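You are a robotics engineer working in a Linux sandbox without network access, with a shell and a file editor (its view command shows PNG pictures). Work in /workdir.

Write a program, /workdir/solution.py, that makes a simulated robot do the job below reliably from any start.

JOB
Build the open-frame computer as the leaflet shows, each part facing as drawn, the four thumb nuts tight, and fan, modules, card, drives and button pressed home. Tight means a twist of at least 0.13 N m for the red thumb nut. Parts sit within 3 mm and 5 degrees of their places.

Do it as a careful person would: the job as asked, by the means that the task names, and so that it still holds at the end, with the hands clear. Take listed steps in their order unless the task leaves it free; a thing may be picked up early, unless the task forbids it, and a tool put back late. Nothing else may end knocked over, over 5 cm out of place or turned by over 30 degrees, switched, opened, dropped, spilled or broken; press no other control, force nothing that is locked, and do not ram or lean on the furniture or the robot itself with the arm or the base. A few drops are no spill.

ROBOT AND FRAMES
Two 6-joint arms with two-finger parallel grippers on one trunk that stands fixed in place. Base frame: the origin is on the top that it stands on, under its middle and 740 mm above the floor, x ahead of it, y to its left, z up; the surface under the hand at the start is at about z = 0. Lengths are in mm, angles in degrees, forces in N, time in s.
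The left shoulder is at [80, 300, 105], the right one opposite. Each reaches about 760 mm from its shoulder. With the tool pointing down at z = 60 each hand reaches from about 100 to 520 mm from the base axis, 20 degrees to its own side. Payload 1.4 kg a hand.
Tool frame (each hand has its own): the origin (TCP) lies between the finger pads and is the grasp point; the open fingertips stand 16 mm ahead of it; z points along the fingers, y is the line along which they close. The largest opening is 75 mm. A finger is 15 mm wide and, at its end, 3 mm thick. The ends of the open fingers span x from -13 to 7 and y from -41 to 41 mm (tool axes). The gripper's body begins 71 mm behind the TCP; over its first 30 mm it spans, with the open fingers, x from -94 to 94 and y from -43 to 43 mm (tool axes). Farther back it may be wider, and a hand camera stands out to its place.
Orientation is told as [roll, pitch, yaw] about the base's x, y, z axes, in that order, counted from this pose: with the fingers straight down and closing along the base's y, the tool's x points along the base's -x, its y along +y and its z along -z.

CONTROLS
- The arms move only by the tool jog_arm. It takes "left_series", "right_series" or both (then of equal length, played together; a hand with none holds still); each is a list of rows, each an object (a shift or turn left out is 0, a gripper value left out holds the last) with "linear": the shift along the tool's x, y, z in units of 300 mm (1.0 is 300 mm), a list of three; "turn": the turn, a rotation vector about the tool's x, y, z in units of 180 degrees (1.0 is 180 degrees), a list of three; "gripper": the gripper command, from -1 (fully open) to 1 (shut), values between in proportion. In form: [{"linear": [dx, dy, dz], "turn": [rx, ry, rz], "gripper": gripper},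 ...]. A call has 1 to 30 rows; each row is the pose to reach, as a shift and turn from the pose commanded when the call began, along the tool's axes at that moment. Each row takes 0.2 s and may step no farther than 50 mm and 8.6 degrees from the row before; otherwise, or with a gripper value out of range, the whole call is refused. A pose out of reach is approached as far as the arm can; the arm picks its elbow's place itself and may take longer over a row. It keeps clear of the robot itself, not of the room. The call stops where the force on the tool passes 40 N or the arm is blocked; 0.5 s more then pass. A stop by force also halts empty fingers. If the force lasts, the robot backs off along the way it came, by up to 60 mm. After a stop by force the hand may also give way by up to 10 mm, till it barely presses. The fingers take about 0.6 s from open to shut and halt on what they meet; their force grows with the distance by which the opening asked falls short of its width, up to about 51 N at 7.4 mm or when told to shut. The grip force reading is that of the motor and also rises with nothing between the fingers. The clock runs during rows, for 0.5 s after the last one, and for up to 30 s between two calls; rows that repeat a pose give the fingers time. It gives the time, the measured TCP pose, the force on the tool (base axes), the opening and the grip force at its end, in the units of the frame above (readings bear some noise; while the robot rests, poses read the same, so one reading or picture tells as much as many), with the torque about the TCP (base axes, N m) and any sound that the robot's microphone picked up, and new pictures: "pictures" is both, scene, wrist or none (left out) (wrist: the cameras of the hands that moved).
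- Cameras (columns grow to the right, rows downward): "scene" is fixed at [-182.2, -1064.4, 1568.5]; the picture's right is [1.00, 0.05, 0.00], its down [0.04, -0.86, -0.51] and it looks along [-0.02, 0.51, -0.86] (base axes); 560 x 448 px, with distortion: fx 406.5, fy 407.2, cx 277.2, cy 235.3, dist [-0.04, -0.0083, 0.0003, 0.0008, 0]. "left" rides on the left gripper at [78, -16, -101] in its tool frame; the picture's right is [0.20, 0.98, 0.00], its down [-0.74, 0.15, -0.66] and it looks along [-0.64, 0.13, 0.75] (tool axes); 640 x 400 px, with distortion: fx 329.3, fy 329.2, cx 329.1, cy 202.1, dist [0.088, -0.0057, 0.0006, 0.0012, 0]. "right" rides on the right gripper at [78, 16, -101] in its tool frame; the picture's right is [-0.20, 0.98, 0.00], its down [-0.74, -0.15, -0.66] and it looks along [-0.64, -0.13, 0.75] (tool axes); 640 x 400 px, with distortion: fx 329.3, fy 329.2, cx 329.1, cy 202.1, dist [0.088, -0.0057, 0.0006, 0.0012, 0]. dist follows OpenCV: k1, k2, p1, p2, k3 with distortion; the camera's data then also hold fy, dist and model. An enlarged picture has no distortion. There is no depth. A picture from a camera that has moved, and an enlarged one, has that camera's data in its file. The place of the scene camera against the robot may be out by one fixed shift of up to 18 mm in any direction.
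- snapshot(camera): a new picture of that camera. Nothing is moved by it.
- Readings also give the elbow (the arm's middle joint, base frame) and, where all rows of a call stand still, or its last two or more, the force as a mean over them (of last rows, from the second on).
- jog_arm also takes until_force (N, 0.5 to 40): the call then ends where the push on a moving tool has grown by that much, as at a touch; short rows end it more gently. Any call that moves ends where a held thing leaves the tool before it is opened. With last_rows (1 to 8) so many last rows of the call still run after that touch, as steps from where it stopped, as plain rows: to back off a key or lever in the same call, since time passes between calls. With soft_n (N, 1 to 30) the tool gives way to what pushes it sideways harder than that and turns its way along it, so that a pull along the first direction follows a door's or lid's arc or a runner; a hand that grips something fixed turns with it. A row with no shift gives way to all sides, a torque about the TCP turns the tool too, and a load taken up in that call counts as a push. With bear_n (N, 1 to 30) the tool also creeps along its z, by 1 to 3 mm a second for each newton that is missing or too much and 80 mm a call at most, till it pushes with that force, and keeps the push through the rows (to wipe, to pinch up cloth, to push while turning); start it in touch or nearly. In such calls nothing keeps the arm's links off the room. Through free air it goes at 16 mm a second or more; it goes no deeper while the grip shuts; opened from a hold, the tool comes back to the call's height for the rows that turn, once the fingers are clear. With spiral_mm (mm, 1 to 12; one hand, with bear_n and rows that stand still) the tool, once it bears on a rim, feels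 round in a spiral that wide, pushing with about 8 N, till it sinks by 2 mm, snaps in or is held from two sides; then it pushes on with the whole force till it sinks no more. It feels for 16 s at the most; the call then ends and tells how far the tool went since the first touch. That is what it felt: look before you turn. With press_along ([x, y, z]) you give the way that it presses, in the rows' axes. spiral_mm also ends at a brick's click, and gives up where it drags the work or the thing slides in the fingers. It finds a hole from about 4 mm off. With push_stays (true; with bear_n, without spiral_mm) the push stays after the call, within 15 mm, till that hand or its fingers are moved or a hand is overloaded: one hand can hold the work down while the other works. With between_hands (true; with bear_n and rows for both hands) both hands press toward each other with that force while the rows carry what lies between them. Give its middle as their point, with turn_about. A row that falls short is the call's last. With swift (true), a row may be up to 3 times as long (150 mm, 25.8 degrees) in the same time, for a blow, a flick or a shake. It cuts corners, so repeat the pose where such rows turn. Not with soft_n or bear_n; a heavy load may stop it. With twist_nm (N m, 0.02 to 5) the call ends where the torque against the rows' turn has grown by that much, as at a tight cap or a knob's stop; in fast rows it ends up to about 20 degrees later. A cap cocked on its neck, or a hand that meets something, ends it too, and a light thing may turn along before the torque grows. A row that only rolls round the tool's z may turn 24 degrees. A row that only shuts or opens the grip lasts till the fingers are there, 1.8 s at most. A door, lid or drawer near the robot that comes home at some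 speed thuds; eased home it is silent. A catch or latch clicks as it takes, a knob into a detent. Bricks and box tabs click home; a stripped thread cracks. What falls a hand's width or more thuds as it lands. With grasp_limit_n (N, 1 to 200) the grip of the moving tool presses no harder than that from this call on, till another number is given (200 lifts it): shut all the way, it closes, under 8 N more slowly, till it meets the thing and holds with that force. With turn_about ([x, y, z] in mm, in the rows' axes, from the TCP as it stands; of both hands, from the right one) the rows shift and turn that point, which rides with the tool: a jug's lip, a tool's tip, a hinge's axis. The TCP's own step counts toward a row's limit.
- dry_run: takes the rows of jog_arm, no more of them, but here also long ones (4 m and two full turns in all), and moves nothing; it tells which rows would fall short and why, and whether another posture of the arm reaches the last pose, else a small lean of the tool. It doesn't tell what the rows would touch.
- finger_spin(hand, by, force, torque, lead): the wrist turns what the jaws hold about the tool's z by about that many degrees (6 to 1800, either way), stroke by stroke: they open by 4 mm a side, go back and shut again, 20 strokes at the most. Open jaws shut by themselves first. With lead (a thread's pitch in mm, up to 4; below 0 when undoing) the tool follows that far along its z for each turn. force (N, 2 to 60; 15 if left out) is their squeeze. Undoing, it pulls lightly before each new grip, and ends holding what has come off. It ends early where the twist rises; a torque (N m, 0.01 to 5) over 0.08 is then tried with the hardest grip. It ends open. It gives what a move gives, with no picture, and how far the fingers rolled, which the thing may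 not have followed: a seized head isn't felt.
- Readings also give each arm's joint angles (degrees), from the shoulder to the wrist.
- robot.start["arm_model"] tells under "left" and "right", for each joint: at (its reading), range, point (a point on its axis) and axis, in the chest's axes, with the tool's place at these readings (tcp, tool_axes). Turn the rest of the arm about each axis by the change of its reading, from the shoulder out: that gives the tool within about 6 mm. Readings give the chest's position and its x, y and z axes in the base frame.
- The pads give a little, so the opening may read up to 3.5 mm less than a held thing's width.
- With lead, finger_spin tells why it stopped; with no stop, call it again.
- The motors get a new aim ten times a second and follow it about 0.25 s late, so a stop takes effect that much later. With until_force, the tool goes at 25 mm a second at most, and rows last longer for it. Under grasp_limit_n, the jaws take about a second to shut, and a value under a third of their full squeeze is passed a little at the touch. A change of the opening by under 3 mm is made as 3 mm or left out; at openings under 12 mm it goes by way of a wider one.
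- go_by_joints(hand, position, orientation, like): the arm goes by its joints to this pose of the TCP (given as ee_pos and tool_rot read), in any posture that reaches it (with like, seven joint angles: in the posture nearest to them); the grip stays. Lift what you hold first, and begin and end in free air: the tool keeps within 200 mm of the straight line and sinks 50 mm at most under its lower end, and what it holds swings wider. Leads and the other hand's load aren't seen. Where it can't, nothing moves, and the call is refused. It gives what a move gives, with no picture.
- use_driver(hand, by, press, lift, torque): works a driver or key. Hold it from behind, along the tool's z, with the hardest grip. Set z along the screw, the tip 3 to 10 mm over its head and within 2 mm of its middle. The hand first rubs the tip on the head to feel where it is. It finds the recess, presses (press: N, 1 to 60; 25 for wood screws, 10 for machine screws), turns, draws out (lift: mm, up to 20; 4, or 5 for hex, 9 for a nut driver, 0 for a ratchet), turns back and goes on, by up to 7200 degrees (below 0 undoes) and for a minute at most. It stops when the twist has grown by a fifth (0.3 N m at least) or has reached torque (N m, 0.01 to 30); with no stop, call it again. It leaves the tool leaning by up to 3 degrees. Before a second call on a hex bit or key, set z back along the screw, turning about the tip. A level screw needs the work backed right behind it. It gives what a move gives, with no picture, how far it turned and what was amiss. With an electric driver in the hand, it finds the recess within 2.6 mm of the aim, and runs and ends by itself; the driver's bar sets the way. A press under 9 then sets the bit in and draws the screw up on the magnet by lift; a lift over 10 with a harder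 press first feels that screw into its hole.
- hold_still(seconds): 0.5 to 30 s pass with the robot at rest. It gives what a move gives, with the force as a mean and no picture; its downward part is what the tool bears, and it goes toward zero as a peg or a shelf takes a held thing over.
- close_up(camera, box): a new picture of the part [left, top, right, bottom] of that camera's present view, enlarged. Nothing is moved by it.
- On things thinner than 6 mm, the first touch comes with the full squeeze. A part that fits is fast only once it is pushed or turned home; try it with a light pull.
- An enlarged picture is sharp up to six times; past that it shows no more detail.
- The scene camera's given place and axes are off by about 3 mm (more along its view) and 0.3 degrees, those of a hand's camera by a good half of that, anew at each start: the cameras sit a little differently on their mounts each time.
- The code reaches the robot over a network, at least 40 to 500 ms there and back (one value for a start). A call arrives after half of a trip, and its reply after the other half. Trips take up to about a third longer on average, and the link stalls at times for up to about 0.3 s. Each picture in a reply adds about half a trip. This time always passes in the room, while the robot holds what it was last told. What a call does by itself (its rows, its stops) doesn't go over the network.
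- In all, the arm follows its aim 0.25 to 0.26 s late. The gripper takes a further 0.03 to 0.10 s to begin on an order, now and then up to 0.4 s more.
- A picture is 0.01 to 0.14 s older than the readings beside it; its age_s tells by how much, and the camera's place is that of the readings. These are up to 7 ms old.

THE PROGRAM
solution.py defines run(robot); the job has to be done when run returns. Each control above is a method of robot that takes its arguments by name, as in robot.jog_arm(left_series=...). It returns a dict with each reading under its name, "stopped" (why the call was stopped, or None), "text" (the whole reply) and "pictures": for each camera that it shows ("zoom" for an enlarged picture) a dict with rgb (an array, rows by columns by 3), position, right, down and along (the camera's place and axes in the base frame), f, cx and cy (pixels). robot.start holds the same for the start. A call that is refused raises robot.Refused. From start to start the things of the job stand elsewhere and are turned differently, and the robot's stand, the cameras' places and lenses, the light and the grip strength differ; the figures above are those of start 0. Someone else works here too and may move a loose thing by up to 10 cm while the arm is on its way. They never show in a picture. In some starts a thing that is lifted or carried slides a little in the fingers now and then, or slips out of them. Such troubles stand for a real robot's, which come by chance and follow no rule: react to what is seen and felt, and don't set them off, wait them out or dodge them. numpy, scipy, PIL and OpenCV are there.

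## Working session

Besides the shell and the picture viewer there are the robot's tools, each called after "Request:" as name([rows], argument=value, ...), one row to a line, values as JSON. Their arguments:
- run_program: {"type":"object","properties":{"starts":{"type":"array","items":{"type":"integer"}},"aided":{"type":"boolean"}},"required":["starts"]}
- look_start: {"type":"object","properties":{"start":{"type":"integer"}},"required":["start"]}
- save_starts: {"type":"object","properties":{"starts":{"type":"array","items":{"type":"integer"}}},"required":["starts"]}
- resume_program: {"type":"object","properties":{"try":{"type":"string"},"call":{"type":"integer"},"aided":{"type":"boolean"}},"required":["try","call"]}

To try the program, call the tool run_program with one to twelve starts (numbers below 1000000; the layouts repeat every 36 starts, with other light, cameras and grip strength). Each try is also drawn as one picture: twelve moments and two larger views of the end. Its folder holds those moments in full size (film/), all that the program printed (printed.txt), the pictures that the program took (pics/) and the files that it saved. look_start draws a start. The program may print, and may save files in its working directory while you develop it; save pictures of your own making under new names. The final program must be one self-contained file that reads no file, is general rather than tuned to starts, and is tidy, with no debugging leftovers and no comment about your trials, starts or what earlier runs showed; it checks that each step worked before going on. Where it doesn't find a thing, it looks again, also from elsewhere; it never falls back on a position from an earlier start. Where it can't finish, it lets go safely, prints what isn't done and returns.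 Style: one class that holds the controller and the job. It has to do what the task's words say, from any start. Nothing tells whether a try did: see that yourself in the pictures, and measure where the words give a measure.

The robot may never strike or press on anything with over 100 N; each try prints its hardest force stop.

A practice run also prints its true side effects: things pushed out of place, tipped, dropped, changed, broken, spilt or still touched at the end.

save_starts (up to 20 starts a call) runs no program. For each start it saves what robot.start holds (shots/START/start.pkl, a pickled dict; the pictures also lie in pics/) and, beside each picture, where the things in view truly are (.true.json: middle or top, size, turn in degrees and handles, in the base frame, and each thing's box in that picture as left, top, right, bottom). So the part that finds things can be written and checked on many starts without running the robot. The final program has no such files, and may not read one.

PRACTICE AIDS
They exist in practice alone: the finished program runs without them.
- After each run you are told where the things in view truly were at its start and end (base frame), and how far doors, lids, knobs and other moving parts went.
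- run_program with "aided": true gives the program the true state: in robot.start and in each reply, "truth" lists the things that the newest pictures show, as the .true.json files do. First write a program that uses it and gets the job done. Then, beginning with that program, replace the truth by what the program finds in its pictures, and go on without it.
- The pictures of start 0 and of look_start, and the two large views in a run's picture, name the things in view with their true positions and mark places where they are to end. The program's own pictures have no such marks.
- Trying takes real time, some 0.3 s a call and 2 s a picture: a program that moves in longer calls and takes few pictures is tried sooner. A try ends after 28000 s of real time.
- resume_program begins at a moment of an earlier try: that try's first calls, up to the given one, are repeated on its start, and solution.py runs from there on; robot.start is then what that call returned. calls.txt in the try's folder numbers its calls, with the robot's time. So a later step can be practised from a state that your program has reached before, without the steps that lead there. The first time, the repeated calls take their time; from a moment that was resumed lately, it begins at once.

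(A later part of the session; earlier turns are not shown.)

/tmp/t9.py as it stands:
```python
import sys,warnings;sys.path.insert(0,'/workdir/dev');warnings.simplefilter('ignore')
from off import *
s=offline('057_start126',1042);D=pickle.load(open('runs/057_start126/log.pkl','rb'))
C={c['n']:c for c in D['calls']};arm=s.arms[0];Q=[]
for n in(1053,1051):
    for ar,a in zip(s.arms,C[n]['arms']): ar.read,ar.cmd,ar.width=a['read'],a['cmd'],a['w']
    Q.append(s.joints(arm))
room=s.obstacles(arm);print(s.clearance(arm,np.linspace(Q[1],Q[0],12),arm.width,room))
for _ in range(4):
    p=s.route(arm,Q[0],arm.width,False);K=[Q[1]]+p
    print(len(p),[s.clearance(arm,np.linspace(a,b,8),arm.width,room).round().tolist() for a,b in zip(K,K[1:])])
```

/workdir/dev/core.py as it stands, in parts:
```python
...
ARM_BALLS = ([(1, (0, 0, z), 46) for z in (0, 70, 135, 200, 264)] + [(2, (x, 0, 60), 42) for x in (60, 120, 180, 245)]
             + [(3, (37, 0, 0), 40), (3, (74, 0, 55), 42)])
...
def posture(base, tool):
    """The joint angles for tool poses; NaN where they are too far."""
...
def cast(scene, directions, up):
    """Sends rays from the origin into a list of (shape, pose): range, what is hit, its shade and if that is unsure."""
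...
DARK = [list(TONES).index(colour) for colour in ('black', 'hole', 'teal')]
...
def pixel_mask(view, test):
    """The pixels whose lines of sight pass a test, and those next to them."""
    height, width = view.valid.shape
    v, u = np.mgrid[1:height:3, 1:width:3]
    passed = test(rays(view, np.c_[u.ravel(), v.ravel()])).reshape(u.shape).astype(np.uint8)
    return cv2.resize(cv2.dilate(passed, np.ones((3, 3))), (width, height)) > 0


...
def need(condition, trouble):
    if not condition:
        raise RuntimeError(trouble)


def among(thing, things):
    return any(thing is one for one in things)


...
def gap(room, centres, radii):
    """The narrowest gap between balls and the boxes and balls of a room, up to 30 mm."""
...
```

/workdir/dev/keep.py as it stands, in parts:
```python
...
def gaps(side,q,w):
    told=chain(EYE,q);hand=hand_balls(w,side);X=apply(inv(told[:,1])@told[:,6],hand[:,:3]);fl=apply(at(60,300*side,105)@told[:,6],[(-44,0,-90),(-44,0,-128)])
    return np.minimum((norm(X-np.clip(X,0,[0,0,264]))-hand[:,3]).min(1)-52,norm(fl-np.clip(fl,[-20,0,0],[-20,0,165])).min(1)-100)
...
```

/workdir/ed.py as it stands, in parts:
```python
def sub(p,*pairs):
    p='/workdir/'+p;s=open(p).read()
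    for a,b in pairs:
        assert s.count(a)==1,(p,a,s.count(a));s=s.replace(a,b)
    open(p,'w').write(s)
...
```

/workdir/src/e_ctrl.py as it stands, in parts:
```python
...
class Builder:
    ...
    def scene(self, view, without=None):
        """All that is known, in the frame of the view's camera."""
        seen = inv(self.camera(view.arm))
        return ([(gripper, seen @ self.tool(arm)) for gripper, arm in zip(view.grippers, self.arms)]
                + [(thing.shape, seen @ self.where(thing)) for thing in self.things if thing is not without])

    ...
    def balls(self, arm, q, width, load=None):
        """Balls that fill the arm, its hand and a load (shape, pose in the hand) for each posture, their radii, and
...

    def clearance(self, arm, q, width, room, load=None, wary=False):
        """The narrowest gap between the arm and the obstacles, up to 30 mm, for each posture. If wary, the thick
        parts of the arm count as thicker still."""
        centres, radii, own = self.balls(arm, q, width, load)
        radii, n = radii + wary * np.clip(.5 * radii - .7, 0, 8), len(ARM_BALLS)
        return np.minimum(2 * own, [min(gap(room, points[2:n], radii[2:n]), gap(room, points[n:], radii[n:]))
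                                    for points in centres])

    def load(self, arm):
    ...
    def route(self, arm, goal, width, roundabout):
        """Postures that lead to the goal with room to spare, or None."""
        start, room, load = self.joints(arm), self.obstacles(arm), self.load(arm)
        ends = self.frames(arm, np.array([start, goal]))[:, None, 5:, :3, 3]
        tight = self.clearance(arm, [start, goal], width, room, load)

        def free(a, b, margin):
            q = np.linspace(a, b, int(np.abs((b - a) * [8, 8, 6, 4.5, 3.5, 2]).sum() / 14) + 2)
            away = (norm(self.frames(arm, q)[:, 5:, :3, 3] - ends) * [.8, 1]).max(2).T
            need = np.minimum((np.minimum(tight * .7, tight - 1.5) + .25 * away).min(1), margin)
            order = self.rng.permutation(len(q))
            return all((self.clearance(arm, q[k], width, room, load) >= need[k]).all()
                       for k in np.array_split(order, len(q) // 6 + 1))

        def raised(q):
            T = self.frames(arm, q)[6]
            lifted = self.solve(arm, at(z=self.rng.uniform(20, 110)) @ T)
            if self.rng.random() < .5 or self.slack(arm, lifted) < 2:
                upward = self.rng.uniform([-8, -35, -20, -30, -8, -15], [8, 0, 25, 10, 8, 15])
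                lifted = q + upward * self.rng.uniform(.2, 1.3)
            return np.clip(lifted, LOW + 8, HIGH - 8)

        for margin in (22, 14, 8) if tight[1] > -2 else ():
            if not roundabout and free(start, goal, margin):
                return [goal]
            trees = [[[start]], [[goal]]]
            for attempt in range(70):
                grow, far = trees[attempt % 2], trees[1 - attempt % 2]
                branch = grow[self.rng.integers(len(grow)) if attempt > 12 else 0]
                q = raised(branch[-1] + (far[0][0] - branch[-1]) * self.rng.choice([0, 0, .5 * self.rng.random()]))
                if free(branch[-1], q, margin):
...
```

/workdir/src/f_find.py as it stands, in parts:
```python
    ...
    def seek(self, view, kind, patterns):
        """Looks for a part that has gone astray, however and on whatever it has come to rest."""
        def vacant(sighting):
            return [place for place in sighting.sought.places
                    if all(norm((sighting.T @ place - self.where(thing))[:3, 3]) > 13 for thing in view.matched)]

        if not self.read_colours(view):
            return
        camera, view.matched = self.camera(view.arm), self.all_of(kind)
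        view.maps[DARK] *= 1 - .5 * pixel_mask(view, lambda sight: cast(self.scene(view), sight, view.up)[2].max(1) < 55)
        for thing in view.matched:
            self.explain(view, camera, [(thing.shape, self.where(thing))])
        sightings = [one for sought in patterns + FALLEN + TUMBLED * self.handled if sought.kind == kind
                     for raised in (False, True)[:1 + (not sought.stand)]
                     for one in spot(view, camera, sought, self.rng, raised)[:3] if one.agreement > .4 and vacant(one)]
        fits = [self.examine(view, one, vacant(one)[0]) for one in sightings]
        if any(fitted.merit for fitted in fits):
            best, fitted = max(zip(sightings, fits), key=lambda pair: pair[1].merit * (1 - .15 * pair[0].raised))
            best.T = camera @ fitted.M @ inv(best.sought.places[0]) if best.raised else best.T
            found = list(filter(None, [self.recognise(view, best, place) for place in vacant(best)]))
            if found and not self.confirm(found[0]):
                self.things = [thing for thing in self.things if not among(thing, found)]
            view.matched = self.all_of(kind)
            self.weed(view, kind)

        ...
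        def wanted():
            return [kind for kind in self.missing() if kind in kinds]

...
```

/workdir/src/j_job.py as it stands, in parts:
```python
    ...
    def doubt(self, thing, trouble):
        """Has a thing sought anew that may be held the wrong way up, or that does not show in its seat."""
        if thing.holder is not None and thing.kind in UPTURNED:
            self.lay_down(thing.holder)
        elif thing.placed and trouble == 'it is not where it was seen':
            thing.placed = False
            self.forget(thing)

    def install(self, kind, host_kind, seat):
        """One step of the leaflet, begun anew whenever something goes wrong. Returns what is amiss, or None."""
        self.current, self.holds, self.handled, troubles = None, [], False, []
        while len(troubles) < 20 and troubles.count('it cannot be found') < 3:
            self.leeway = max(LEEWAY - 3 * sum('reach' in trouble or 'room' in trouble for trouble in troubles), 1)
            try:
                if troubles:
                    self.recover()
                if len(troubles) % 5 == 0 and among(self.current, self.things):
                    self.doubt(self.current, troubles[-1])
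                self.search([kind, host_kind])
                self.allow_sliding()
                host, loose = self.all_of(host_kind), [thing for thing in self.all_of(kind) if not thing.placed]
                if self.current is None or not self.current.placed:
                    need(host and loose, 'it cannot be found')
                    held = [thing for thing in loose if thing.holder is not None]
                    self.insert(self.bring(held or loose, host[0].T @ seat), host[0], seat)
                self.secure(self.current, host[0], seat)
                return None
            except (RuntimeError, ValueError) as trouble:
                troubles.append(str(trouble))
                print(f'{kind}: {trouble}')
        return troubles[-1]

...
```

```bash
cd /workdir; cat src/g_plan.py src/i_nuts.py src/d_parts.py
```

```text
    # ------------------------------------------------------------ choosing grips and ways

    def reach_cost(self, arm, tools, lift):
        """How hard it is to reach tool poses, back off from them and lift from them."""
        stops = np.stack([tools, tools @ at(z=-BACK), at(z=lift) @ tools])
        slack = self.slack(arm, self.solve(arm, stops)).min(0)
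        return np.where(slack > 2.5, 3 * np.exp(-np.maximum(slack, 0) / 7), np.inf)

    def crowding(self, arm, tool, width, room, push=0.):
        """What it costs to work this close to other things, and to push here, for which the command lies far beyond."""
        q = self.solve(arm, np.array([tool, tool @ at(z=-BACK / 2), tool @ at(z=-BACK)]))
        least = self.clearance(arm, q, width, room, wary=True).min()
        hindrance = 0
        if push:
            pushing = q[0] + push * self.thrust(arm, q[0], tool[:3, 3])
            hindrance = np.clip(-self.balls(arm, pushing, width)[2][0] / 4, 0, 8)
        if least > 0:
            return 3 * np.exp(-least / 2) + hindrance
        return 3 - least + hindrance if least > -8 and self.clearance(arm, q, width, room).min() > 0 else np.inf

    def opening(self, thing, width, putting=False):
        return np.minimum(width + 2 * (3.5 if putting else PARTS[thing.kind].play), OPEN)

    def all_grips(self, thing):
        """The grips on a thing, the one with which it is held as it has come to be."""
        tools = PARTS[thing.kind].grips.copy()
        if thing.holder is not None:
            tools[thing.holder.grip] = inv(thing.T)
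        return tools

    def station(self, thing, T, putting):
        """The costs of taking a thing from T, or putting it there, for each arm (rows) and grip, and a function that
        tells for one of them what crowding adds, and which way round the thing is best put or how the hand comes."""
        part, rooms = PARTS[thing.kind], [self.obstacles(arm, [(thing, T)], parked=True) for arm in self.arms]
        tools = T @ (part.turns @ self.all_grips(thing)[:, None] if putting else part.askew)
        unfit, lift = part.rescue != (T[2, 2] < .7), part.mouth + 18 if putting else part.rise + 5
        costs = np.array([self.reach_cost(arm, tools, lift) for arm in self.arms])
        costs += (part.costs / 2 + 4 * putting * part.aside + 5 * (1 + tools[:, 0, 2, 2]))[:, None]
        costs += 10 * part.rescue[:, None] if putting else np.abs(SKEWS[:tools.shape[1]]) * .8 + 60 * unfit[:, None]

        @functools.cache
        def crowded(side, k):
            arm, room, width = self.arms[side], rooms[side], self.opening(thing, part.widths[k], putting)
            push, poses = part.push * (putting and part.snaps and not part.aside[k]), at(z=2) @ tools[k]
            (turn,), cost = cheapest(costs[side, k], lambda turn: self.crowding(arm, poses[turn], width, room, push))
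            added = np.inf if cost == np.inf else cost - costs[side, k].min()
            return added, part.turns[turn] if putting else part.askew[k, turn]

        return costs.min(2) + thing.shunned, crowded

    def outset(self, thing):
        """As station, for a thing where it is now."""
        if thing.holder is None:
            return self.station(thing, thing.T, False)
        costs = np.full((2, len(PARTS[thing.kind].grips)), np.inf)
        costs[int(thing.holder.side < 0), thing.holder.grip] = 0
        return costs, lambda side, k: (0, EYE)

    def carriage(self, taking, putting):
        """The best arm and grip for two stations, and its cost."""
        def extra(side, k):
            cost = taking[1](side, k)[0]
            return cost + putting[1](side, k)[0] if cost < np.inf else cost

        (side, k), cost = cheapest(taking[0] + putting[0], extra)
        return Record(cost=cost, holds=[(self.arms[side], k)], spot=None)

    def free_spots(self, thing, lie=EYE):
        """Random places on the table with room for a thing that lies like this."""
        room, hull = self.obstacles(self.arms[0], [(thing, None)], parked=True), apply(at(z=31) @ lie, thing.shape.hull)
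        spots = [at(x, y, 0, yaw) for x, y, yaw in self.rng.uniform([120, -450, 0], [450, 450, 360], (500, 3))]
        return np.array([T for T in spots if gap(room, T[None, :3, 3] + [0, 0, 90], np.array([60.])) > 0
                         and gap(room, apply(T, hull), np.zeros(len(hull))) >= 29.9][:200]).reshape(-1, 4, 4)

    def relay(self, thing, taking, putting):
        """The best way to a spot on the table from which the thing can be taken on with another grip or arm.
        What has fallen over is set down at a slant from which it rights itself."""
        part, spots = PARTS[thing.kind], self.free_spots(thing)
        slanted = spots @ (at(z=2, pitch=18) if part.round and part.rescue[taking[0].min(0).argmin()] else EYE)
        tools = slanted[:, None] @ self.all_grips(thing)
        there = np.stack([self.reach_cost(arm, tools, 25) + 5 * (1 + tools[..., 2, 2]) for arm in self.arms], 1)
        alike = cdist((part.turns[:, None] @ part.grips).reshape(-1, 16), part.grips.reshape(-1, 16)).argmin(1)
        first = taking[0][:, alike.reshape(len(part.turns), -1)].min(1)
        ways = {}

        def extra(s):
            ways[s] = self.carriage(taking, self.station(thing, slanted[s], True))
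            return ways[s].cost + self.carriage(self.station(thing, spots[s], False), putting).cost - costs[s]

        costs = (there + first).min((1, 2)) + (there + putting[0]).min((1, 2))
        (s,), cost = cheapest(costs, extra, 8)
        return Record(cost=cost + 4, holds=ways[s].holds if cost < np.inf else [], spot=slanted[s])

    def meeting(self, thing, left, right):
        """The best pose in the air at which both arms can hold a thing with these grips, and its cost."""
        part, grips, count = PARTS[thing.kind], self.all_grips(thing)[[left, right]], 5000
        poses = np.tile(EYE, (count, 1, 1))
        poses[:, :3, :3] = Rotation.random(count, self.rng).as_matrix()
        middles = self.rng.uniform([220, -90, 190], [440, 90, 340], (count, 3))
        poses[:, :3, 3] = middles - poses[:, :3, :3] @ thing.shape.middle
        costs = sum(self.reach_cost(arm, poses @ grip, 0) for arm, grip in zip(self.arms, grips))
        widths = self.opening(thing, part.widths[[left, right]])

        def extra(k):
            q = [self.solve(arm, poses[k] @ grip) for arm, grip in zip(self.arms, grips)]
            rooms = [self.obstacles(arm, [(thing, poses[k])], other=(q[1 - side], widths[1 - side]))
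                     for side, arm in enumerate(self.arms)]
            return sum(map(self.crowding, self.arms, poses[k] @ grips, widths, rooms))

        (k,), cost = cheapest(costs, extra, 6)
        return poses[k], cost

    def passage(self, thing, taking, putting):
        """The best chain of hands and grips that pass a thing on in the air."""
        part, gaps = PARTS[thing.kind], hand_gaps(thing.kind)
        own = part.costs / 4 + 10 * part.rescue
        passing = np.where(gaps > 2, 4 + 5 * np.exp(-np.maximum(gaps, 0) / 12) + own + own[:, None], np.inf)
        first, last, known = taking[0].copy(), putting[0].copy(), set()
        for _ in range(300):
            layers = [first]
            for _ in range(3):
                layers.append(np.array([(passing + layers[-1][1]).min(1), (passing.T + layers[-1][0]).min(1)]))
            totals = np.array(layers[1:]) + last
            count, side, k = np.unravel_index(totals.argmin(), totals.shape)
            if totals.min() == np.inf:
                break
            holds = [(side, k)]
            for layer in layers[count::-1]:
                side, k = 1 - side, ((passing.T if side else passing)[k] + layer[1 - side]).argmin()
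                holds.insert(0, (side, k))
            pairs = [(a[1], b[1]) if a[0] == 0 else (b[1], a[1]) for a, b in zip(holds, holds[1:])]
            checks = [(first, holds[0], lambda *hold: taking[1](*hold)),
                      (last, holds[-1], lambda *hold: putting[1](*hold))]
            checks += [(passing, pair, lambda *pair: self.meeting(thing, *pair)[::-1]) for pair in pairs]
            checks = [(costs, index, check) for costs, index, check in checks if (id(costs), index) not in known]
            if not checks:
                return Record(cost=totals.min(), holds=[(self.arms[side], k) for side, k in holds], spot=None)
            costs, index, check = checks[0]
            known.add((id(costs), index))
            extra = check(*index)[0]
            costs[index] += max(extra - 1.5, 0) if costs is passing else extra
        return Record(cost=np.inf)

    def best_way(self, things, goal):
        """Which of these things to take to the goal, and how."""
        stations = [(thing, self.outset(thing), self.station(thing, goal, True)) for thing in things]
        ways = [(self.carriage(taking, putting), thing) for thing, taking, putting in stations]
        detours = [(self.relay, 9), (self.passage, 50)] if PARTS[things[0].kind].stands else [(self.passage, 14)]
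        for detour, bearable in detours:
            if min(way.cost for way, _ in ways) > bearable:
                ways += [(detour(*station), station[0]) for station in stations]
        return min(ways, key=lambda way: way[0].cost)

    # ------------------------------------------------------------ turning nuts

    def stroke(self, arm, nut, seat):
        """The best way for an arm to turn a nut: its worth, and the tool poses of a stroke in the seat's frame."""
        room, best = self.obstacles(arm, [(nut, None)], parked=True), (0, None)
        for lean in (0, 10, -10, 20, -20, 30, -30, 35, -35, 40, -40):
            step = 6 * (1 - abs(lean) / 200)
            if best[0] < LONGEST_STROKE / 6 * step:
                tools = np.array([T for T, _, _ in grips(18, range(720, 0, -6), [(0, 0, 14.5)], [lean])])
                q, above = (self.solve(arm, at(z=z) @ seat @ tools[:60]) for z in (0, 25))
                free = np.minimum(self.slack(arm, q), self.slack(arm, above)) > 4
                free[free] = self.clearance(arm, q[free], NUT_OPENING, room, wary=True) > .5
                for usable, run in itertools.groupby(range(120), lambda k: free[k % 60]):
                    run = list(run)
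                    spare = max(len(run) - LONGEST_STROKE // 6, 0) // 2
                    run = run[spare:len(run) - spare]
                    if usable and step * len(run) > best[0]:
                        best = step * len(run), tools[run]
        return best

    def sweep(self, arm, tools, push=0., **options):
        """Takes the tool through poses, one a row, pushing down."""
        q = self.solve(arm, tools)
        directions = np.clip(np.diff(q, axis=0, prepend=[self.joints(arm)]) / .1, -1, 1)
        commands = [self.command(arm, goal, direction) + push * self.thrust(arm, goal, T[:3, 3])
                    for goal, direction, T in zip(q, directions, tools)]
        return self.drive(arm, np.clip(commands + commands[-1:], LOW, HIGH), swift=True, **options)

    def tighten(self, nut, host, seat):
        """Turns a nut down, stroke by stroke, till it is tight."""
        ways = [(self.stroke(arm, nut, self.where(host) @ seat), arm) for arm in self.arms]
        (worth, tools), arm = max(ways, key=lambda way: way[0][0])
        need(worth > 24, 'there is no room to turn it')

        def height():
            return between(self.where(host) @ seat, nut.T)[2]

        def axis():
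            return self.where(host) @ seat @ at(z=max(height(), 0))

        def check():
            self.cov[nut.states, nut.states] += spread([.1, .1, 1], .1)
            self.look(arm, self.hosts() + [nut], axis()[:3, 3], 80, nut)
            self.note('turned', arm)

        def twist():
            self.sweep(arm, axis() @ tools[:1])
            self.set_fingers(arm, 0, grasp_limit_n=38)
            done = 0
            for stop in range(4, min(13, len(tools)) * (height() < 2.2), 2):
                rows, done = tools[done + 1:stop + 1], stop
                if not self.sweep(arm, axis() @ rows, 2):
                    break
                if self.reply[arm.name + '_ft_torque'][2] > TIGHT:
                    return True
            self.sweep(arm, axis() @ tools[done:][::-2][::-1], 2)
            nut.T = nut.T @ at(z=-PITCH * (len(tools) - 1) / 60)
            return False

        self.park(self.partner(arm))
        arm.synced = False
        for count in range(int(5400 / worth)):
            if arm.synced:
                self.sweep(arm, axis() @ tools[::2][::-1])
            else:
                need(self.travel(arm, self.solve(arm, at(z=25) @ axis() @ tools[0]), NUT_OPENING), 'no way to it')
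                self.set_fingers(arm, NUT_OPENING)
                check()
                self.slide(arm, axis() @ tools[0], 5)
            if count % 3 == 0:
                check()
            tight = twist()
            self.set_fingers(arm, NUT_OPENING, grasp_limit_n=200)
            if tight or not arm.synced:
                check()
                self.withdraw(arm, 25)
            if tight:
                return
        self.withdraw(arm, 25)
        raise RuntimeError('it does not get tight')

# ---------------------------------------------------------------- how each part is handled

PAD = 9.
BACK = 40.
NUT_OPENING = 29.
LONGEST_STROKE = 204
PITCH = .7
TIGHT = .28
ANY_YAW = range(0, 360, 15)
SQUARE = range(0, 360, 90)
LEANS = range(-60, 61, 10)
SKEWS = np.array([0, 4, -4, 8, -8, 12, -12])


def grips(width, yaws, spots, leans, cost=0.):
    """Tool poses in a part's frame that put the pads on these spots and close across its y turned by each yaw."""
    return [(at(x, y, z + 4 * np.sin(lean * DEG) ** 2, yaw, lean) @ DOWN @ at(z=-PAD), width,
             cost + np.hypot(x, y) / 20)
            for yaw in yaws for x, y, z in spots for lean in leans]


def slab_grips(width, yaw, along, heights):
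    """Grips on the faces of an upright slab, from above, from its ends and from below."""
    spots = [(u, heights[-1], range(-70, 71, 10)) for u in along]
    spots += [(u, heights[0], range(140, 221, 20)) for u in along[::2]]
    spots += [(u, z, np.sign(u) * np.arange(30, 131, 20)) for u in (along[0], along[-1]) for z in heights[1:-1]]
    return [(at(yaw=yaw) @ at(u, 0, z, 0, lean) @ at(yaw=flip) @ DOWN @ at(z=-PAD), width, abs(u) / 20)
            for u, z, leans in spots for lean in leans for flip in (0, 180)]


def rescue_grips(kind, width, along, height):
    """Grips with the fingertips across a part that has fallen over."""
    spots, leans = [(u, 0, height) for u in along], range(-60, 61, 5 * len(along))
    return [(inv(lie) @ T, width, 0) for lie in LYING[kind] for T, _, _ in grips(width, (0, 180), spots, leans)]


def upturned_grips(kind, width, yaws, height):
    """Grips on a part that lies upside down."""
    return [(UPTURNED[kind] @ T, width, 0) for T, _, _ in grips(width, yaws, [(0, 0, height)], range(-40, 41, 10))]


def part(usual, turns, play, rise, mouth, rest=0., push=4., weight=0., stands=True, yields=None, rescue=()):
    """turns: the yaws that look alike; play: room beside each finger; rise: the lift that frees it; mouth and rest: its
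    height over its seat when it starts to go in and when it lies there loose; push: the force that seats it;
    stands: whether it can be put down on the table; yields: the axis about which fingers that come askew turn it."""
    tools, widths, costs = map(np.array, zip(*usual, *rescue))
    pads, skews = (tools @ at(z=PAD))[:, :3, 3], [at(**{yields: angle}) for angle in SKEWS] if yields else [EYE]
    askew = np.array([[pose(p=pad) @ skew @ pose(p=-pad) @ tool for skew in skews] for pad, tool in zip(pads, tools)])
    return Record(grips=tools, askew=askew, widths=widths, costs=costs, aside=(norm(pads[:, :2]) > 13) & (push > 20),
                  turns=np.array([at(yaw=yaw) for yaw in turns]), round=len(turns) > 4, play=play, rise=rise,
                  mouth=mouth, rest=rest, push=push, snaps=push > 20, weight=weight, stands=stands, yields=yields,
                  rescue=np.arange(len(tools)) >= len(usual))


PARTS = dict(
    spacer=part(grips(13, ANY_YAW, [(0, 0, 11)], LEANS), ANY_YAW, 8, STUD, STUD,
                rescue=rescue_grips('spacer', 13, [0], 8)),
    board=part(grips(43, (0, 180), [(2, 63.8, 12)], range(-30, 31, 10), -3), [0], 6, 20, STUD - 16,
               weight=3, stands=False),
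    nut=part(grips(18, ANY_YAW, [(0, 0, 14.5)], LEANS), ANY_YAW, 8, 13, 12.4, 5,
             rescue=rescue_grips('nut', 18, [0], 10) + upturned_grips('nut', 18, range(0, 360, 45), 16)),
    chip=part(grips(32, SQUARE, [(0, 0, 8.5)], range(-25, 26, 5)), [0], 8, 10, 2.7, push=2, stands=False,
              rescue=upturned_grips('chip', 37.7, SQUARE, 7.5)),
    sink=part(grips(56, (0, 180), [(0, 0, 22)], LEANS) + grips(55, (90, 270), [(0, 0, 23)], LEANS, .5),
              (0, 180), 8, 15, 15, weight=1.5, yields='yaw',
              rescue=rescue_grips('sink', 55, [0], 40) + upturned_grips('sink', 56, (0, 180), 22)),
    fan=part([(at(yaw=yaw) @ T, width, cost) for yaw in SQUARE for T, width, cost in
              grips(56, [0], [(0, 0, 10), (-16, 0, 10), (16, 0, 10)], range(-45, 46, 5))],
             SQUARE, 8, 12, 5.4, 1.5, 26, .4, yields='yaw',
             rescue=rescue_grips('fan', 56, [0], 44) + upturned_grips('fan', 56, SQUARE, 10)),
    module=part(slab_grips(6.6, 0, range(-54, 55, 18), (17, 22, 26)), [0], 7, 14, 7.2, 5.5, 30, .3, False, 'roll',
                rescue_grips('module', 33.7, (-25, 0, 25), 7.5)),
    card=part(slab_grips(18, 90, range(-54, 55, 18), (26, 42, 58)), [0], 9, 18, 10, 5.4, 30, 2.2, False, 'pitch',
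              rescue_grips('card', 70.5, (-10, 10), 9)),
    button=part(grips(27, ANY_YAW, [(0, 0, 23.3)], LEANS), ANY_YAW, 8, 14, 13.2, 1.2, 28,
                rescue=rescue_grips('button', 27, [0], 14) + upturned_grips('button', 20, range(0, 360, 45), 20)),
    drive=part(slab_grips(6.8, 90, range(-24, 25, 12), (18, 40, 64, 88)), [0], 7, 26, 24, 7, 30, .7, False, 'pitch',
               rescue_grips('drive', 70, (-12, 0, 12), 7.5)),
)

STEPS = ([('spacer', 'frame', at(BOARD_X + x, y)) for x, y in HOLES] + [('board', 'frame', at(BOARD_X, 0, 17.6))]
         + [('nut', 'board', at(*hole)) for hole in HOLES[:2]]
         + [('chip', 'board', at(*SOCKET, 3)), ('sink', 'board', at(*SOCKET, 7.7))]
         + [('nut', 'board', at(*post, 13.7)) for post in POSTS] + [('fan', 'sink', at(z=29.6))]
         + [('module', 'board', at(*slot)) for slot in SLOTS] + [('card', 'board', at(*CARD_SLOT))]
         + [('button', 'frame', at(*RING, 3))] + [('drive', 'frame', at(*bay)) for bay in BAYS[::-1]])
HOSTS = {'frame', 'board'}
KIT = Counter(['frame'] + [kind for kind, _, _ in STEPS])


def mouth_height(kind, seat):
    """How high over its seat a part starts to go in; two of the studs are short."""
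    return PARTS[kind].mouth - 4 * (kind == 'spacer' and (seat[0, 3] - BOARD_X) * seat[1, 3] < 0)


def need(condition, trouble):
    if not condition:
        raise RuntimeError(trouble)


def among(thing, things):
    return any(thing is one for one in things)


def cheapest(costs, extra, patience=400):
    """The index and the whole cost of the best entry, working out the dear extra cost only where it matters."""
    best = np.unravel_index(0, costs.shape), np.inf
    for flat in np.argsort(costs, None)[:patience]:
        k = np.unravel_index(flat, costs.shape)
        if costs[k] + .3 >= best[1]:
            break
        best = min(best, (k, costs[k] + extra(*k)), key=lambda entry: entry[1])
    return best


def gap(room, centres, radii):
    """The narrowest gap between balls and the boxes and balls of a room, up to 30 mm."""
    least, middle = min(30, (cdist(centres, room.centres) - radii[:, None] - room.radii).min()), centres.mean(0)
    near = (norm(np.maximum(np.abs(middle @ room.turns + room.shifts) - room.halves, 0))
            < (norm(centres - middle) + radii).max() + least)
    outside = np.abs(centres @ room.turns[near] + room.shifts[near, None]) - room.halves[near, None]
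    return (norm(np.maximum(outside, 0)) + np.minimum(outside.max(-1), 0) - radii).min(initial=least)


@functools.cache
def hand_gaps(kind):
    """The gap between the hands when the left holds a part with one grip (rows) and the right with another."""
    part = PARTS[kind]
    balls = hand_balls(0, 1)
    telling = (balls[:, 3] > 13) | np.isin(balls[:, 2], (14.5, -3, -21, -49))
    left, right = (np.array([apply(T, hand_balls(width, side)[telling, :3])
                             for T, width in zip(part.grips, part.widths)])
                   for side in (1, -1))
    radii = balls[telling, 3] + np.clip(-balls[telling, 2] / 8, 0, 12)
    distances = (cdist(right.reshape(-1, 3), hand).reshape(len(right), len(radii), -1) for hand in left)
    return np.array([(each - radii - radii[:, None]).min((1, 2)) for each in distances])
```

```bash
cd /workdir; python - <<'EOF'
from ed import *
sub('src/e_ctrl.py',
('''    def clearance(self, arm, q, width, room, load=None, wary=False):
        """The narrowest gap between the arm and the obstacles, up to 30 mm, for each posture. If wary, the thick
        parts of the arm count as thicker still."""
        centres, radii, own = self.balls(arm, q, width, load)
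        radii, n = radii + wary * np.clip(.5 * radii - .7, 0, 8), len(ARM_BALLS)
        return np.minimum(2 * own, [min(gap(room, points[2:n], radii[2:n]), gap(room, points[n:], radii[n:]))
                                    for points in centres])
''','''    def gaps(self, arm, q, width, room, load=None, wary=False):
        """For each posture, the narrowest gap between the arm and the obstacles, up to 30 mm, and the same with the
        robot itself counted in. If wary, the thick parts of the arm count as thicker still."""
        centres, radii, own = self.balls(arm, q, width, load)
        radii, n = radii + wary * np.clip(.5 * radii - .7, 0, 8), len(ARM_BALLS)
        least = [min(gap(room, points[2:n], radii[2:n]), gap(room, points[n:], radii[n:])) for points in centres]
        return np.c_[least, np.minimum(least, 2 * own)]

    def clearance(self, arm, q, width, room, load=None, wary=False):
        return self.gaps(arm, q, width, room, load, wary)[:, 1]
'''),
('''        tight = self.clearance(arm, [start, goal], width, room, load)
''','''        tight = self.gaps(arm, [start, goal], width, room, load)
'''),
('''            need = np.minimum((np.minimum(tight * .7, tight - 1.5) + .25 * away).min(1), margin)
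            order = self.rng.permutation(len(q))
            return all((self.clearance(arm, q[k], width, room, load) >= need[k]).all()
''','''            wanted = np.minimum((np.minimum(tight * .7, tight - 1.5) + .25 * away[..., None]).min(1), margin)
            order = self.rng.permutation(len(q))
            return all((self.gaps(arm, q[k], width, room, load) >= wanted[k]).all()
'''),
('if tight[1] > -2 else ()','if tight[1, 1] > -2 else ()'))
sub('src/j_job.py',
('''                if len(troubles) % 5 == 0 and among(self.current, self.things):
                    self.doubt(self.current, troubles[-1])
''','''                    if len(troubles) % 5 == 0 and among(self.current, self.things):
                        self.doubt(self.current, troubles[-1])
'''))
sub('src/f_find.py',
('''        view.maps[DARK] *= 1 - .5 * pixel_mask(view, lambda sight: cast(self.scene(view), sight, view.up)[2].max(1) < 55)
''','''        dark = pixel_mask(view, lambda sight: cast(self.scene(view), sight, view.up)[2].max(1) < 55)
        view.maps[DARK] *= 1 - .5 * dark
'''))
EOF
./mk.sh; sed -i 's/s.clearance(arm,np.linspace(a,b,8),arm.width,room)/s.gaps(arm,np.linspace(a,b,8),arm.width,room)[:,0]/' /tmp/t9.py; time python /tmp/t9.py; python final.py
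```

```text
[-59.41  -9.52  29.81  21.55  18.84  17.34  13.87  11.29   9.08  16.42  24.42  30.  ]
2 [[-12.0, 7.0, 24.0, 30.0, 30.0, 30.0, 30.0, 30.0], [30.0, 30.0, 30.0, 30.0, 30.0, 30.0, 30.0, 30.0]]
2 [[-12.0, 17.0, 30.0, 30.0, 30.0, 30.0, 30.0, 30.0], [30.0, 30.0, 30.0, 30.0, 25.0, 26.0, 30.0, 30.0]]
2 [[-12.0, -7.0, -2.0, 4.0, 9.0, 13.0, 17.0, 21.0], [21.0, 30.0, 30.0, 30.0, 30.0, 28.0, 24.0, 30.0]]
2 [[-12.0, -7.0, -2.0, 4.0, 9.0, 13.0, 17.0, 21.0], [21.0, 30.0, 30.0, 30.0, 30.0, 27.0, 23.0, 30.0]]
unused: []
undefined: []
2396 lines; 0 over 130; 0 over 120; max 120
real	0m1.526s
user	0m1.379s
sys	0m0.095s
```

```bash
cd /workdir; cp dev/final_solution.py solution.py; cp dev/final_solution.py dev/fallback_058.py; rm -rf dev/src_058; cp -r src dev/src_058; python -c "import solution; print(solution.run)"; head -30 solution.py; tail -8 solution.py
```

```text
<function run at 0x7f0036396fc0>
"""Builds the open-frame computer.

Every part has a small solid model. The hand cameras fit these models to their pictures, and a Kalman
filter turns the fits into the places of the parts and the errors of the arms' readings. Moves are planned
in joint space against the same models. Lengths are in mm, joint angles in degrees.
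"""
import functools
import itertools
from collections import Counter
from types import SimpleNamespace as Record

import cv2
import numpy as np
from scipy.linalg import block_diag
from scipy.ndimage import distance_transform_edt
from scipy.spatial.distance import cdist
from scipy.spatial.transform import Rotation

# ---------------------------------------------------------------- rigid motions

DEG = np.pi / 180
EYE = np.eye(4)


def pose(R=np.eye(3), p=(0, 0, 0)):
    T = np.eye(4)
    T[:3, :3], T[:3, 3] = R, p
    return T


                break
        else:
            print('The computer is built.')
        self.finish()


def run(robot):
    Builder(robot).build()
```

Request:
run_program(starts=[146,151,152,153,154,156])

```text
start 146: the program ran to its end; ended at 2862 s after 1644 calls; force stops 0; side effects: none; picture: runs/058_start146/film.png
truly, at the start (base frame, mm): open frame middle [312.0, -70.0, 23.0], turned -89.0 degrees; green motherboard middle [269.0, 232.0, 36.0], turned -96.0 degrees; white spacer middle [360.0, -368.0, 8.0], turned -134.0 degrees; white spacer middle [382.0, -470.0, 8.0], turned -137.0 degrees; cpu chip middle [332.0, -303.0, 16.0], turned -78.0 degrees; heat sink middle [549.0, -357.0, 18.0], turned -180.0 degrees; red thumb nut middle [402.0, -298.0, 10.0], turned -14.0 degrees; red thumb nut middle [272.0, -469.0, 10.0], turned 168.0 degrees; heat sink fan middle [195.0, 391.0, 8.0], turned 96.0 degrees; ram module middle [413.0, 217.0, 21.0], turned -83.0 degrees; ram module middle [450.0, 222.0, 21.0], turned -83.0 degrees; graphics card middle [350.0, -573.0, 42.0], turned -101.0 degrees; solid-state drive middle [333.0, 426.0, 54.0], turned -103.0 degrees; solid-state drive middle [341.0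, 465.0, 54.0], turned -103.0 degrees; module stand middle [431.0, 220.0, 5.0], turned -83.0 degrees; card stand middle [352.0, -575.0, 8.0], turned -101.0 degrees
truly, at the end (base frame, mm): open frame middle [312.0, -70.0, 23.0], turned -89.0 degrees; green motherboard middle [310.0, -18.0, 48.0], turned -89.0 degrees; red thumb nut middle [389.0, -111.0, 44.0], turned -29.0 degrees; ram module middle [249.0, -35.0, 51.0], turned -89.0 degrees; ram module middle [269.0, -35.0, 51.0], turned -89.0 degrees; graphics card middle [320.0, 51.0, 72.0], turned -89.0 degrees; solid-state drive middle [353.0, -163.0, 66.0], turned -89.0 degrees; solid-state drive middle [354.0, -202.0, 66.0], turned -89.0 degrees; drive stand middle [338.0, 448.0, 11.0], turned -102.0 degrees; card stand middle [353.0, -575.0, 8.0], turned -101.0 degrees; chip stand middle [332.0, -303.0, 7.0], turned -78.0 degrees; motherboard rest middle [269.0, 232.0, 10.0], turned -96.0 degrees; module stand middle [429.0, 219.0, 5.0], turned -82.0 degrees
spacer: it is not where it was seen
The computer is built.

start 151: the program ran to its end; ended at 2464 s after 1627 calls; force stops 0; side effects: none; picture: runs/058_start151/film.png
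truly, at the start (base frame, mm): open frame middle [313.0, 90.0, 23.0], turned -90.0 degrees; green motherboard middle [310.0, 387.0, 36.0], turned -88.0 degrees; white spacer middle [443.0, 173.0, 8.0], turned -28.0 degrees; cpu chip middle [267.0, -151.0, 16.0], turned -109.0 degrees; heat sink middle [427.0, -256.0, 18.0], turned -167.0 degrees; heat sink fan middle [114.0, 480.0, 8.0], turned -70.0 degrees; ram module middle [537.0, 351.0, 21.0], turned -69.0 degrees; ram module middle [573.0, 365.0, 21.0], turned -69.0 degrees; graphics card middle [412.0, -392.0, 42.0], turned -125.0 degrees; solid-state drive middle [297.0, 570.0, 54.0], turned -112.0 degrees; solid-state drive middle [312.0, 607.0, 54.0], turned -112.0 degrees; start button middle [427.0, -154.0, 12.0], turned 178.0 degrees; card stand middle [414.0, -394.0, 8.0], turned -125.0 degrees; module stand middle [555.0, 358.0, 5.0], turned -69.0 degrees; chip stand middle [267.0, -151.0, 7.0], turned -109.0 degrees; drive stand middle [304.0, 589.0, 11.0], turned -112.0 degrees
truly, at the end (base frame, mm): open frame middle [313.0, 90.0, 23.0], turned -90.0 degrees; green motherboard middle [312.0, 143.0, 48.0], turned -90.0 degrees; white spacer middle [390.0, 48.0, 24.0], turned 63.0 degrees; heat sink middle [319.0, 120.0, 59.0], turned -90.0 degrees; red thumb nut middle [320.0, 66.0, 58.0], turned 32.0 degrees; red thumb nut middle [390.0, 48.0, 44.0], turned -111.0 degrees; heat sink fan middle [319.0, 120.0, 79.0], turned -180.0 degrees; ram module middle [251.0, 127.0, 51.0], turned -90.0 degrees; ram module middle [270.0, 127.0, 51.0], turned -90.0 degrees; graphics card middle [323.0, 212.0, 72.0], turned -90.0 degrees; solid-state drive middle [353.0, -3.0, 66.0], turned -90.0 degrees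; solid-state drive middle [353.0, -43.0, 66.0], turned -90.0 degrees; motherboard rest middle [310.0, 387.0, 10.0], turned -88.0 degrees; drive stand middle [305.0, 590.0, 11.0], turned -112.0 degrees; card stand middle [414.0, -394.0, 8.0], turned -125.0 degrees; module stand middle [558.0, 359.0, 5.0], turned -69.0 degrees
The computer is built.

start 152: the program ran to its end; ended at 2867 s after 1688 calls; force stops 0; side effects: none; picture: runs/058_start152/film.png
truly, at the start (base frame, mm): open frame middle [347.0, 186.0, 23.0], turned -90.0 degrees; green motherboard middle [268.0, 484.0, 36.0], turned -94.0 degrees; cpu chip middle [266.0, -40.0, 16.0], turned -92.0 degrees; heat sink middle [445.0, -70.0, 18.0], turned 83.0 degrees; red thumb nut middle [232.0, -395.0, 10.0], turned 72.0 degrees; heat sink fan middle [516.0, 693.0, 8.0], turned 173.0 degrees; ram module middle [511.0, 481.0, 21.0], turned -104.0 degrees; ram module middle [548.0, 472.0, 21.0], turned -104.0 degrees; graphics card middle [207.0, -264.0, 42.0], turned -56.0 degrees; solid-state drive middle [368.0, 646.0, 54.0], turned -106.0 degrees; solid-state drive middle [379.0, 685.0, 54.0], turned -106.0 degrees; start button middle [500.0, 347.0, 12.0], turned 5.0 degrees; drive stand middle [374.0, 665.0, 11.0], turned -106.0 degrees; card stand middle [210.0, -263.0, 8.0], turned -56.0 degrees; chip stand middle [266.0, -40.0, 7.0], turned -92.0 degrees; module stand middle [530.0, 477.0, 5.0], turned -104.0 degrees
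truly, at the end (base frame, mm): open frame middle [346.0, 186.0, 23.0], turned -90.0 degrees; green motherboard middle [346.0, 238.0, 48.0], turned -90.0 degrees; white spacer middle [269.0, 144.0, 24.0], turned -79.0 degrees; white spacer middle [423.0, 332.0, 24.0], turned -26.0 degrees; white spacer middle [423.0, 144.0, 24.0], turned 50.0 degrees; heat sink middle [353.0, 216.0, 59.0], turned 91.0 degrees; red thumb nut middle [423.0, 144.0, 44.0], turned -109.0 degrees; red thumb nut middle [354.0, 161.0, 58.0], turned 95.0 degrees; heat sink fan middle [353.0, 216.0, 79.0], turned 90.0 degrees; ram module middle [284.0, 222.0, 51.0], turned -90.0 degrees; ram module middle [304.0, 222.0, 51.0], turned -90.0 degrees; graphics card middle [356.0, 307.0, 72.0], turned -90.0 degrees; solid-state drive middle [386.0, 93.0, 66.0], turned -90.0 degrees; solid-state drive middle [386.0, 53.0, 66.0], turned -90.0 degrees; start button middle [291.0, 73.0, 30.0], turned -12.0 degrees; motherboard rest middle [268.0, 484.0, 10.0], turned -94.0 degrees
nut: it is not where it was seen
drive: it is not where it was seen
The computer is built.

start 153: the program ran to its end; ended at 2328 s after 1518 calls; force stops 0; side effects: none; picture: runs/058_start153/film.png
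truly, at the start (base frame, mm): open frame middle [311.0, -62.0, 23.0], turned -92.0 degrees; green motherboard middle [299.0, 255.0, 36.0], turned -91.0 degrees; white spacer middle [412.0, -362.0, 8.0], turned 95.0 degrees; white spacer middle [485.0, -377.0, 8.0], turned 161.0 degrees; cpu chip middle [335.0, -283.0, 16.0], turned -91.0 degrees; heat sink middle [382.0, -461.0, 18.0], turned 173.0 degrees; red thumb nut middle [440.0, -300.0, 10.0], turned -112.0 degrees; heat sink fan middle [469.0, 439.0, 8.0], turned 143.0 degrees; ram module middle [447.0, 265.0, 21.0], turned -105.0 degrees; ram module middle [483.0, 255.0, 21.0], turned -105.0 degrees; graphics card middle [276.0, -576.0, 42.0], turned -117.0 degrees; solid-state drive middle [343.0, 448.0, 54.0], turned -78.0 degrees; solid-state drive middle [334.0, 487.0, 54.0], turned -78.0 degrees; module stand middle [465.0, 260.0, 5.0], turned -105.0 degrees; chip stand middle [335.0, -283.0, 7.0], turned -91.0 degrees; drive stand middle [338.0, 468.0, 11.0], turned -78.0 degrees
truly, at the end (base frame, mm): open frame middle [311.0, -62.0, 23.0], turned -92.0 degrees; green motherboard middle [312.0, -9.0, 48.0], turned -92.0 degrees; white spacer middle [386.0, -106.0, 24.0], turned 106.0 degrees; heat sink middle [318.0, -32.0, 59.0], turned -92.0 degrees; red thumb nut middle [386.0, -106.0, 44.0], turned 155.0 degrees; heat sink fan middle [318.0, -32.0, 79.0], turned -2.0 degrees; ram module middle [250.0, -23.0, 51.0], turned -92.0 degrees; ram module middle [269.0, -24.0, 51.0], turned -92.0 degrees; graphics card middle [325.0, 59.0, 72.0], turned -92.0 degrees; solid-state drive middle [347.0, -196.0, 66.0], turned -92.0 degrees; solid-state drive middle [348.0, -156.0, 66.0], turned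 -91.0 degrees; drive stand middle [341.0, 469.0, 11.0], turned -83.0 degrees; card stand middle [278.0, -579.0, 8.0], turned -117.0 degrees; chip stand middle [335.0, -283.0, 7.0], turned -91.0 degrees; motherboard rest middle [299.0, 255.0, 10.0], turned -91.0 degrees; module stand middle [467.0, 260.0, 5.0], turned -106.0 degrees
drive: no way to it
The computer is built.

start 154: the program ran to its end; ended at 2801 s after 1772 calls; force stops 0; side effects: none; picture: runs/058_start154/film.png
truly, at the start (base frame, mm): open frame middle [313.0, 90.0, 23.0], turned -90.0 degrees; green motherboard middle [312.0, 395.0, 36.0], turned -90.0 degrees; white spacer middle [478.0, -85.0, 8.0], turned -11.0 degrees; white spacer middle [441.0, -87.0, 8.0], turned -65.0 degrees; white spacer middle [491.0, 106.0, 8.0], turned -80.0 degrees; cpu chip middle [356.0, -124.0, 16.0], turned -80.0 degrees; heat sink middle [106.0, -125.0, 18.0], turned 62.0 degrees; red thumb nut middle [474.0, -137.0, 10.0], turned -85.0 degrees; heat sink fan middle [156.0, 396.0, 8.0], turned 162.0 degrees; ram module middle [464.0, 413.0, 21.0], turned -77.0 degrees; ram module middle [501.0, 422.0, 21.0], turned -77.0 degrees; graphics card middle [234.0, -365.0, 42.0], turned -61.0 degrees; solid-state drive middle [355.0, 562.0, 54.0], turned -97.0 degrees; solid-state drive middle [360.0, 601.0, 54.0], turned -97.0 degrees; start button middle [387.0, -213.0, 12.0], turned 166.0 degrees; module stand middle [482.0, 418.0, 5.0], turned -77.0 degrees
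truly, at the end (base frame, mm): open frame middle [313.0, 90.0, 23.0], turned -90.0 degrees; green motherboard middle [312.0, 143.0, 48.0], turned -90.0 degrees; white spacer middle [390.0, 49.0, 24.0], turned -59.0 degrees; cpu chip middle [320.0, 121.0, 39.0], turned -91.0 degrees; heat sink middle [320.0, 122.0, 59.0], turned 90.0 degrees; red thumb nut middle [390.0, 48.0, 44.0], turned 15.0 degrees; red thumb nut middle [320.0, 66.0, 58.0], turned 124.0 degrees; heat sink fan middle [320.0, 122.0, 79.0], turned -179.0 degrees; ram module middle [250.0, 127.0, 51.0], turned -90.0 degrees; ram module middle [271.0, 127.0, 51.0], turned -90.0 degrees; graphics card middle [323.0, 212.0, 72.0], turned -90.0 degrees; solid-state drive middle [353.0, -3.0, 66.0], turned -90.0 degrees; solid-state drive middle [353.0, -43.0, 66.0], turned -90.0 degrees; motherboard rest middle [312.0, 395.0, 10.0], turned -90.0 degrees; card stand middle [237.0, -365.0, 8.0], turned -60.0 degrees; drive stand middle [358.0, 582.0, 11.0], turned -96.0 degrees
The computer is built.

start 156: the program ran to its end; ended at 2723 s after 1698 calls; force stops 0; side effects: none; picture: runs/058_start156/film.png
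truly, at the start (base frame, mm): open frame middle [320.0, 246.0, 23.0], turned -90.0 degrees; green motherboard middle [251.0, 546.0, 36.0], turned -95.0 degrees; white spacer middle [492.0, 74.0, 8.0], turned -99.0 degrees; heat sink middle [477.0, -124.0, 18.0], turned 153.0 degrees; red thumb nut middle [446.0, 95.0, 10.0], turned 118.0 degrees; heat sink fan middle [103.0, 690.0, 8.0], turned -95.0 degrees; ram module middle [403.0, 561.0, 21.0], turned -76.0 degrees; ram module middle [440.0, 570.0, 21.0], turned -76.0 degrees; graphics card middle [228.0, -246.0, 42.0], turned -86.0 degrees; solid-state drive middle [421.0, 697.0, 54.0], turned -93.0 degrees; solid-state drive middle [423.0, 737.0, 54.0], turned -93.0 degrees; start button middle [464.0, 341.0, 12.0], turned 33.0 degrees; card stand middle [231.0, -247.0, 8.0], turned -86.0 degrees; computer leaflet middle [633.0, 315.0, 133.0], turned -90.0 degrees; module stand middle [421.0, 566.0, 5.0], turned -76.0 degrees; chip stand middle [217.0, 17.0, 7.0], turned -103.0 degrees
truly, at the end (base frame, mm): open frame middle [321.0, 247.0, 23.0], turned -90.0 degrees; green motherboard middle [320.0, 300.0, 48.0], turned -90.0 degrees; heat sink middle [327.0, 278.0, 59.0], turned 90.0 degrees; red thumb nut middle [397.0, 205.0, 44.0], turned -73.0 degrees; red thumb nut middle [328.0, 222.0, 58.0], turned -107.0 degrees; heat sink fan middle [327.0, 278.0, 79.0], turned 179.0 degrees; ram module middle [259.0, 284.0, 51.0], turned -90.0 degrees; ram module middle [278.0, 284.0, 51.0], turned -90.0 degrees; graphics card middle [332.0, 368.0, 72.0], turned -90.0 degrees; solid-state drive middle [360.0, 154.0, 66.0], turned -90.0 degrees; solid-state drive middle [360.0, 114.0, 66.0], turned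 -90.0 degrees; start button middle [265.0, 134.0, 30.0], turned 41.0 degrees; motherboard rest middle [251.0, 546.0, 10.0], turned -95.0 degrees; card stand middle [233.0, -247.0, 8.0], turned -86.0 degrees; module stand middle [422.0, 566.0, 5.0], turned -76.0 degrees; drive stand middle [423.0, 719.0, 11.0], turned -93.0 degrees
The computer is built.
```

```bash
cd /workdir; cat lastpics.py; ls runs/058_start146 runs/058_start146/film; python lastpics.py 058
```

```text
"""lastpics.py PREFIX: the last wide hand-camera pictures of each run"""
import sys,glob,json,cv2,numpy as np
rows=[]
for d in sorted(glob.glob('/workdir/runs/'+sys.argv[1]+'*')):
    f=sorted([x for x in glob.glob(d+'/pics/*.png') if 'zoom' not in x and 'scene' not in x],key=lambda f:int(f.split('/')[-1].split('_')[0]))[-2:]
    im=[cv2.imread(x)[::-1,::-1].copy() for x in f]
    for i in im: cv2.putText(i,d.split('start')[1],(5,25),0,.8,(0,255,255),2)
    rows.append(np.hstack(im))
rows+= [rows[0]*0]*(len(rows)%2)
M=np.vstack([np.hstack(rows[i:i+2]) for i in range(0,len(rows),2)])
cv2.imwrite('/tmp/m.png',cv2.resize((255*(M/255)**.8).astype(np.uint8),None,fx=.7,fy=.7,interpolation=cv2.INTER_AREA))
runs/058_start146:
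calls.txt
film
film.png
pics
printed.txt
solution.py

runs/058_start146/film:
00_0s.png
01_69s.png
02_116s.png
03_259s.png
04_498s.png
05_766s.png
06_948s.png
07_1302s.png
08_1778s.png
09_2303s.png
10_2560s.png
11_2862s.png
```

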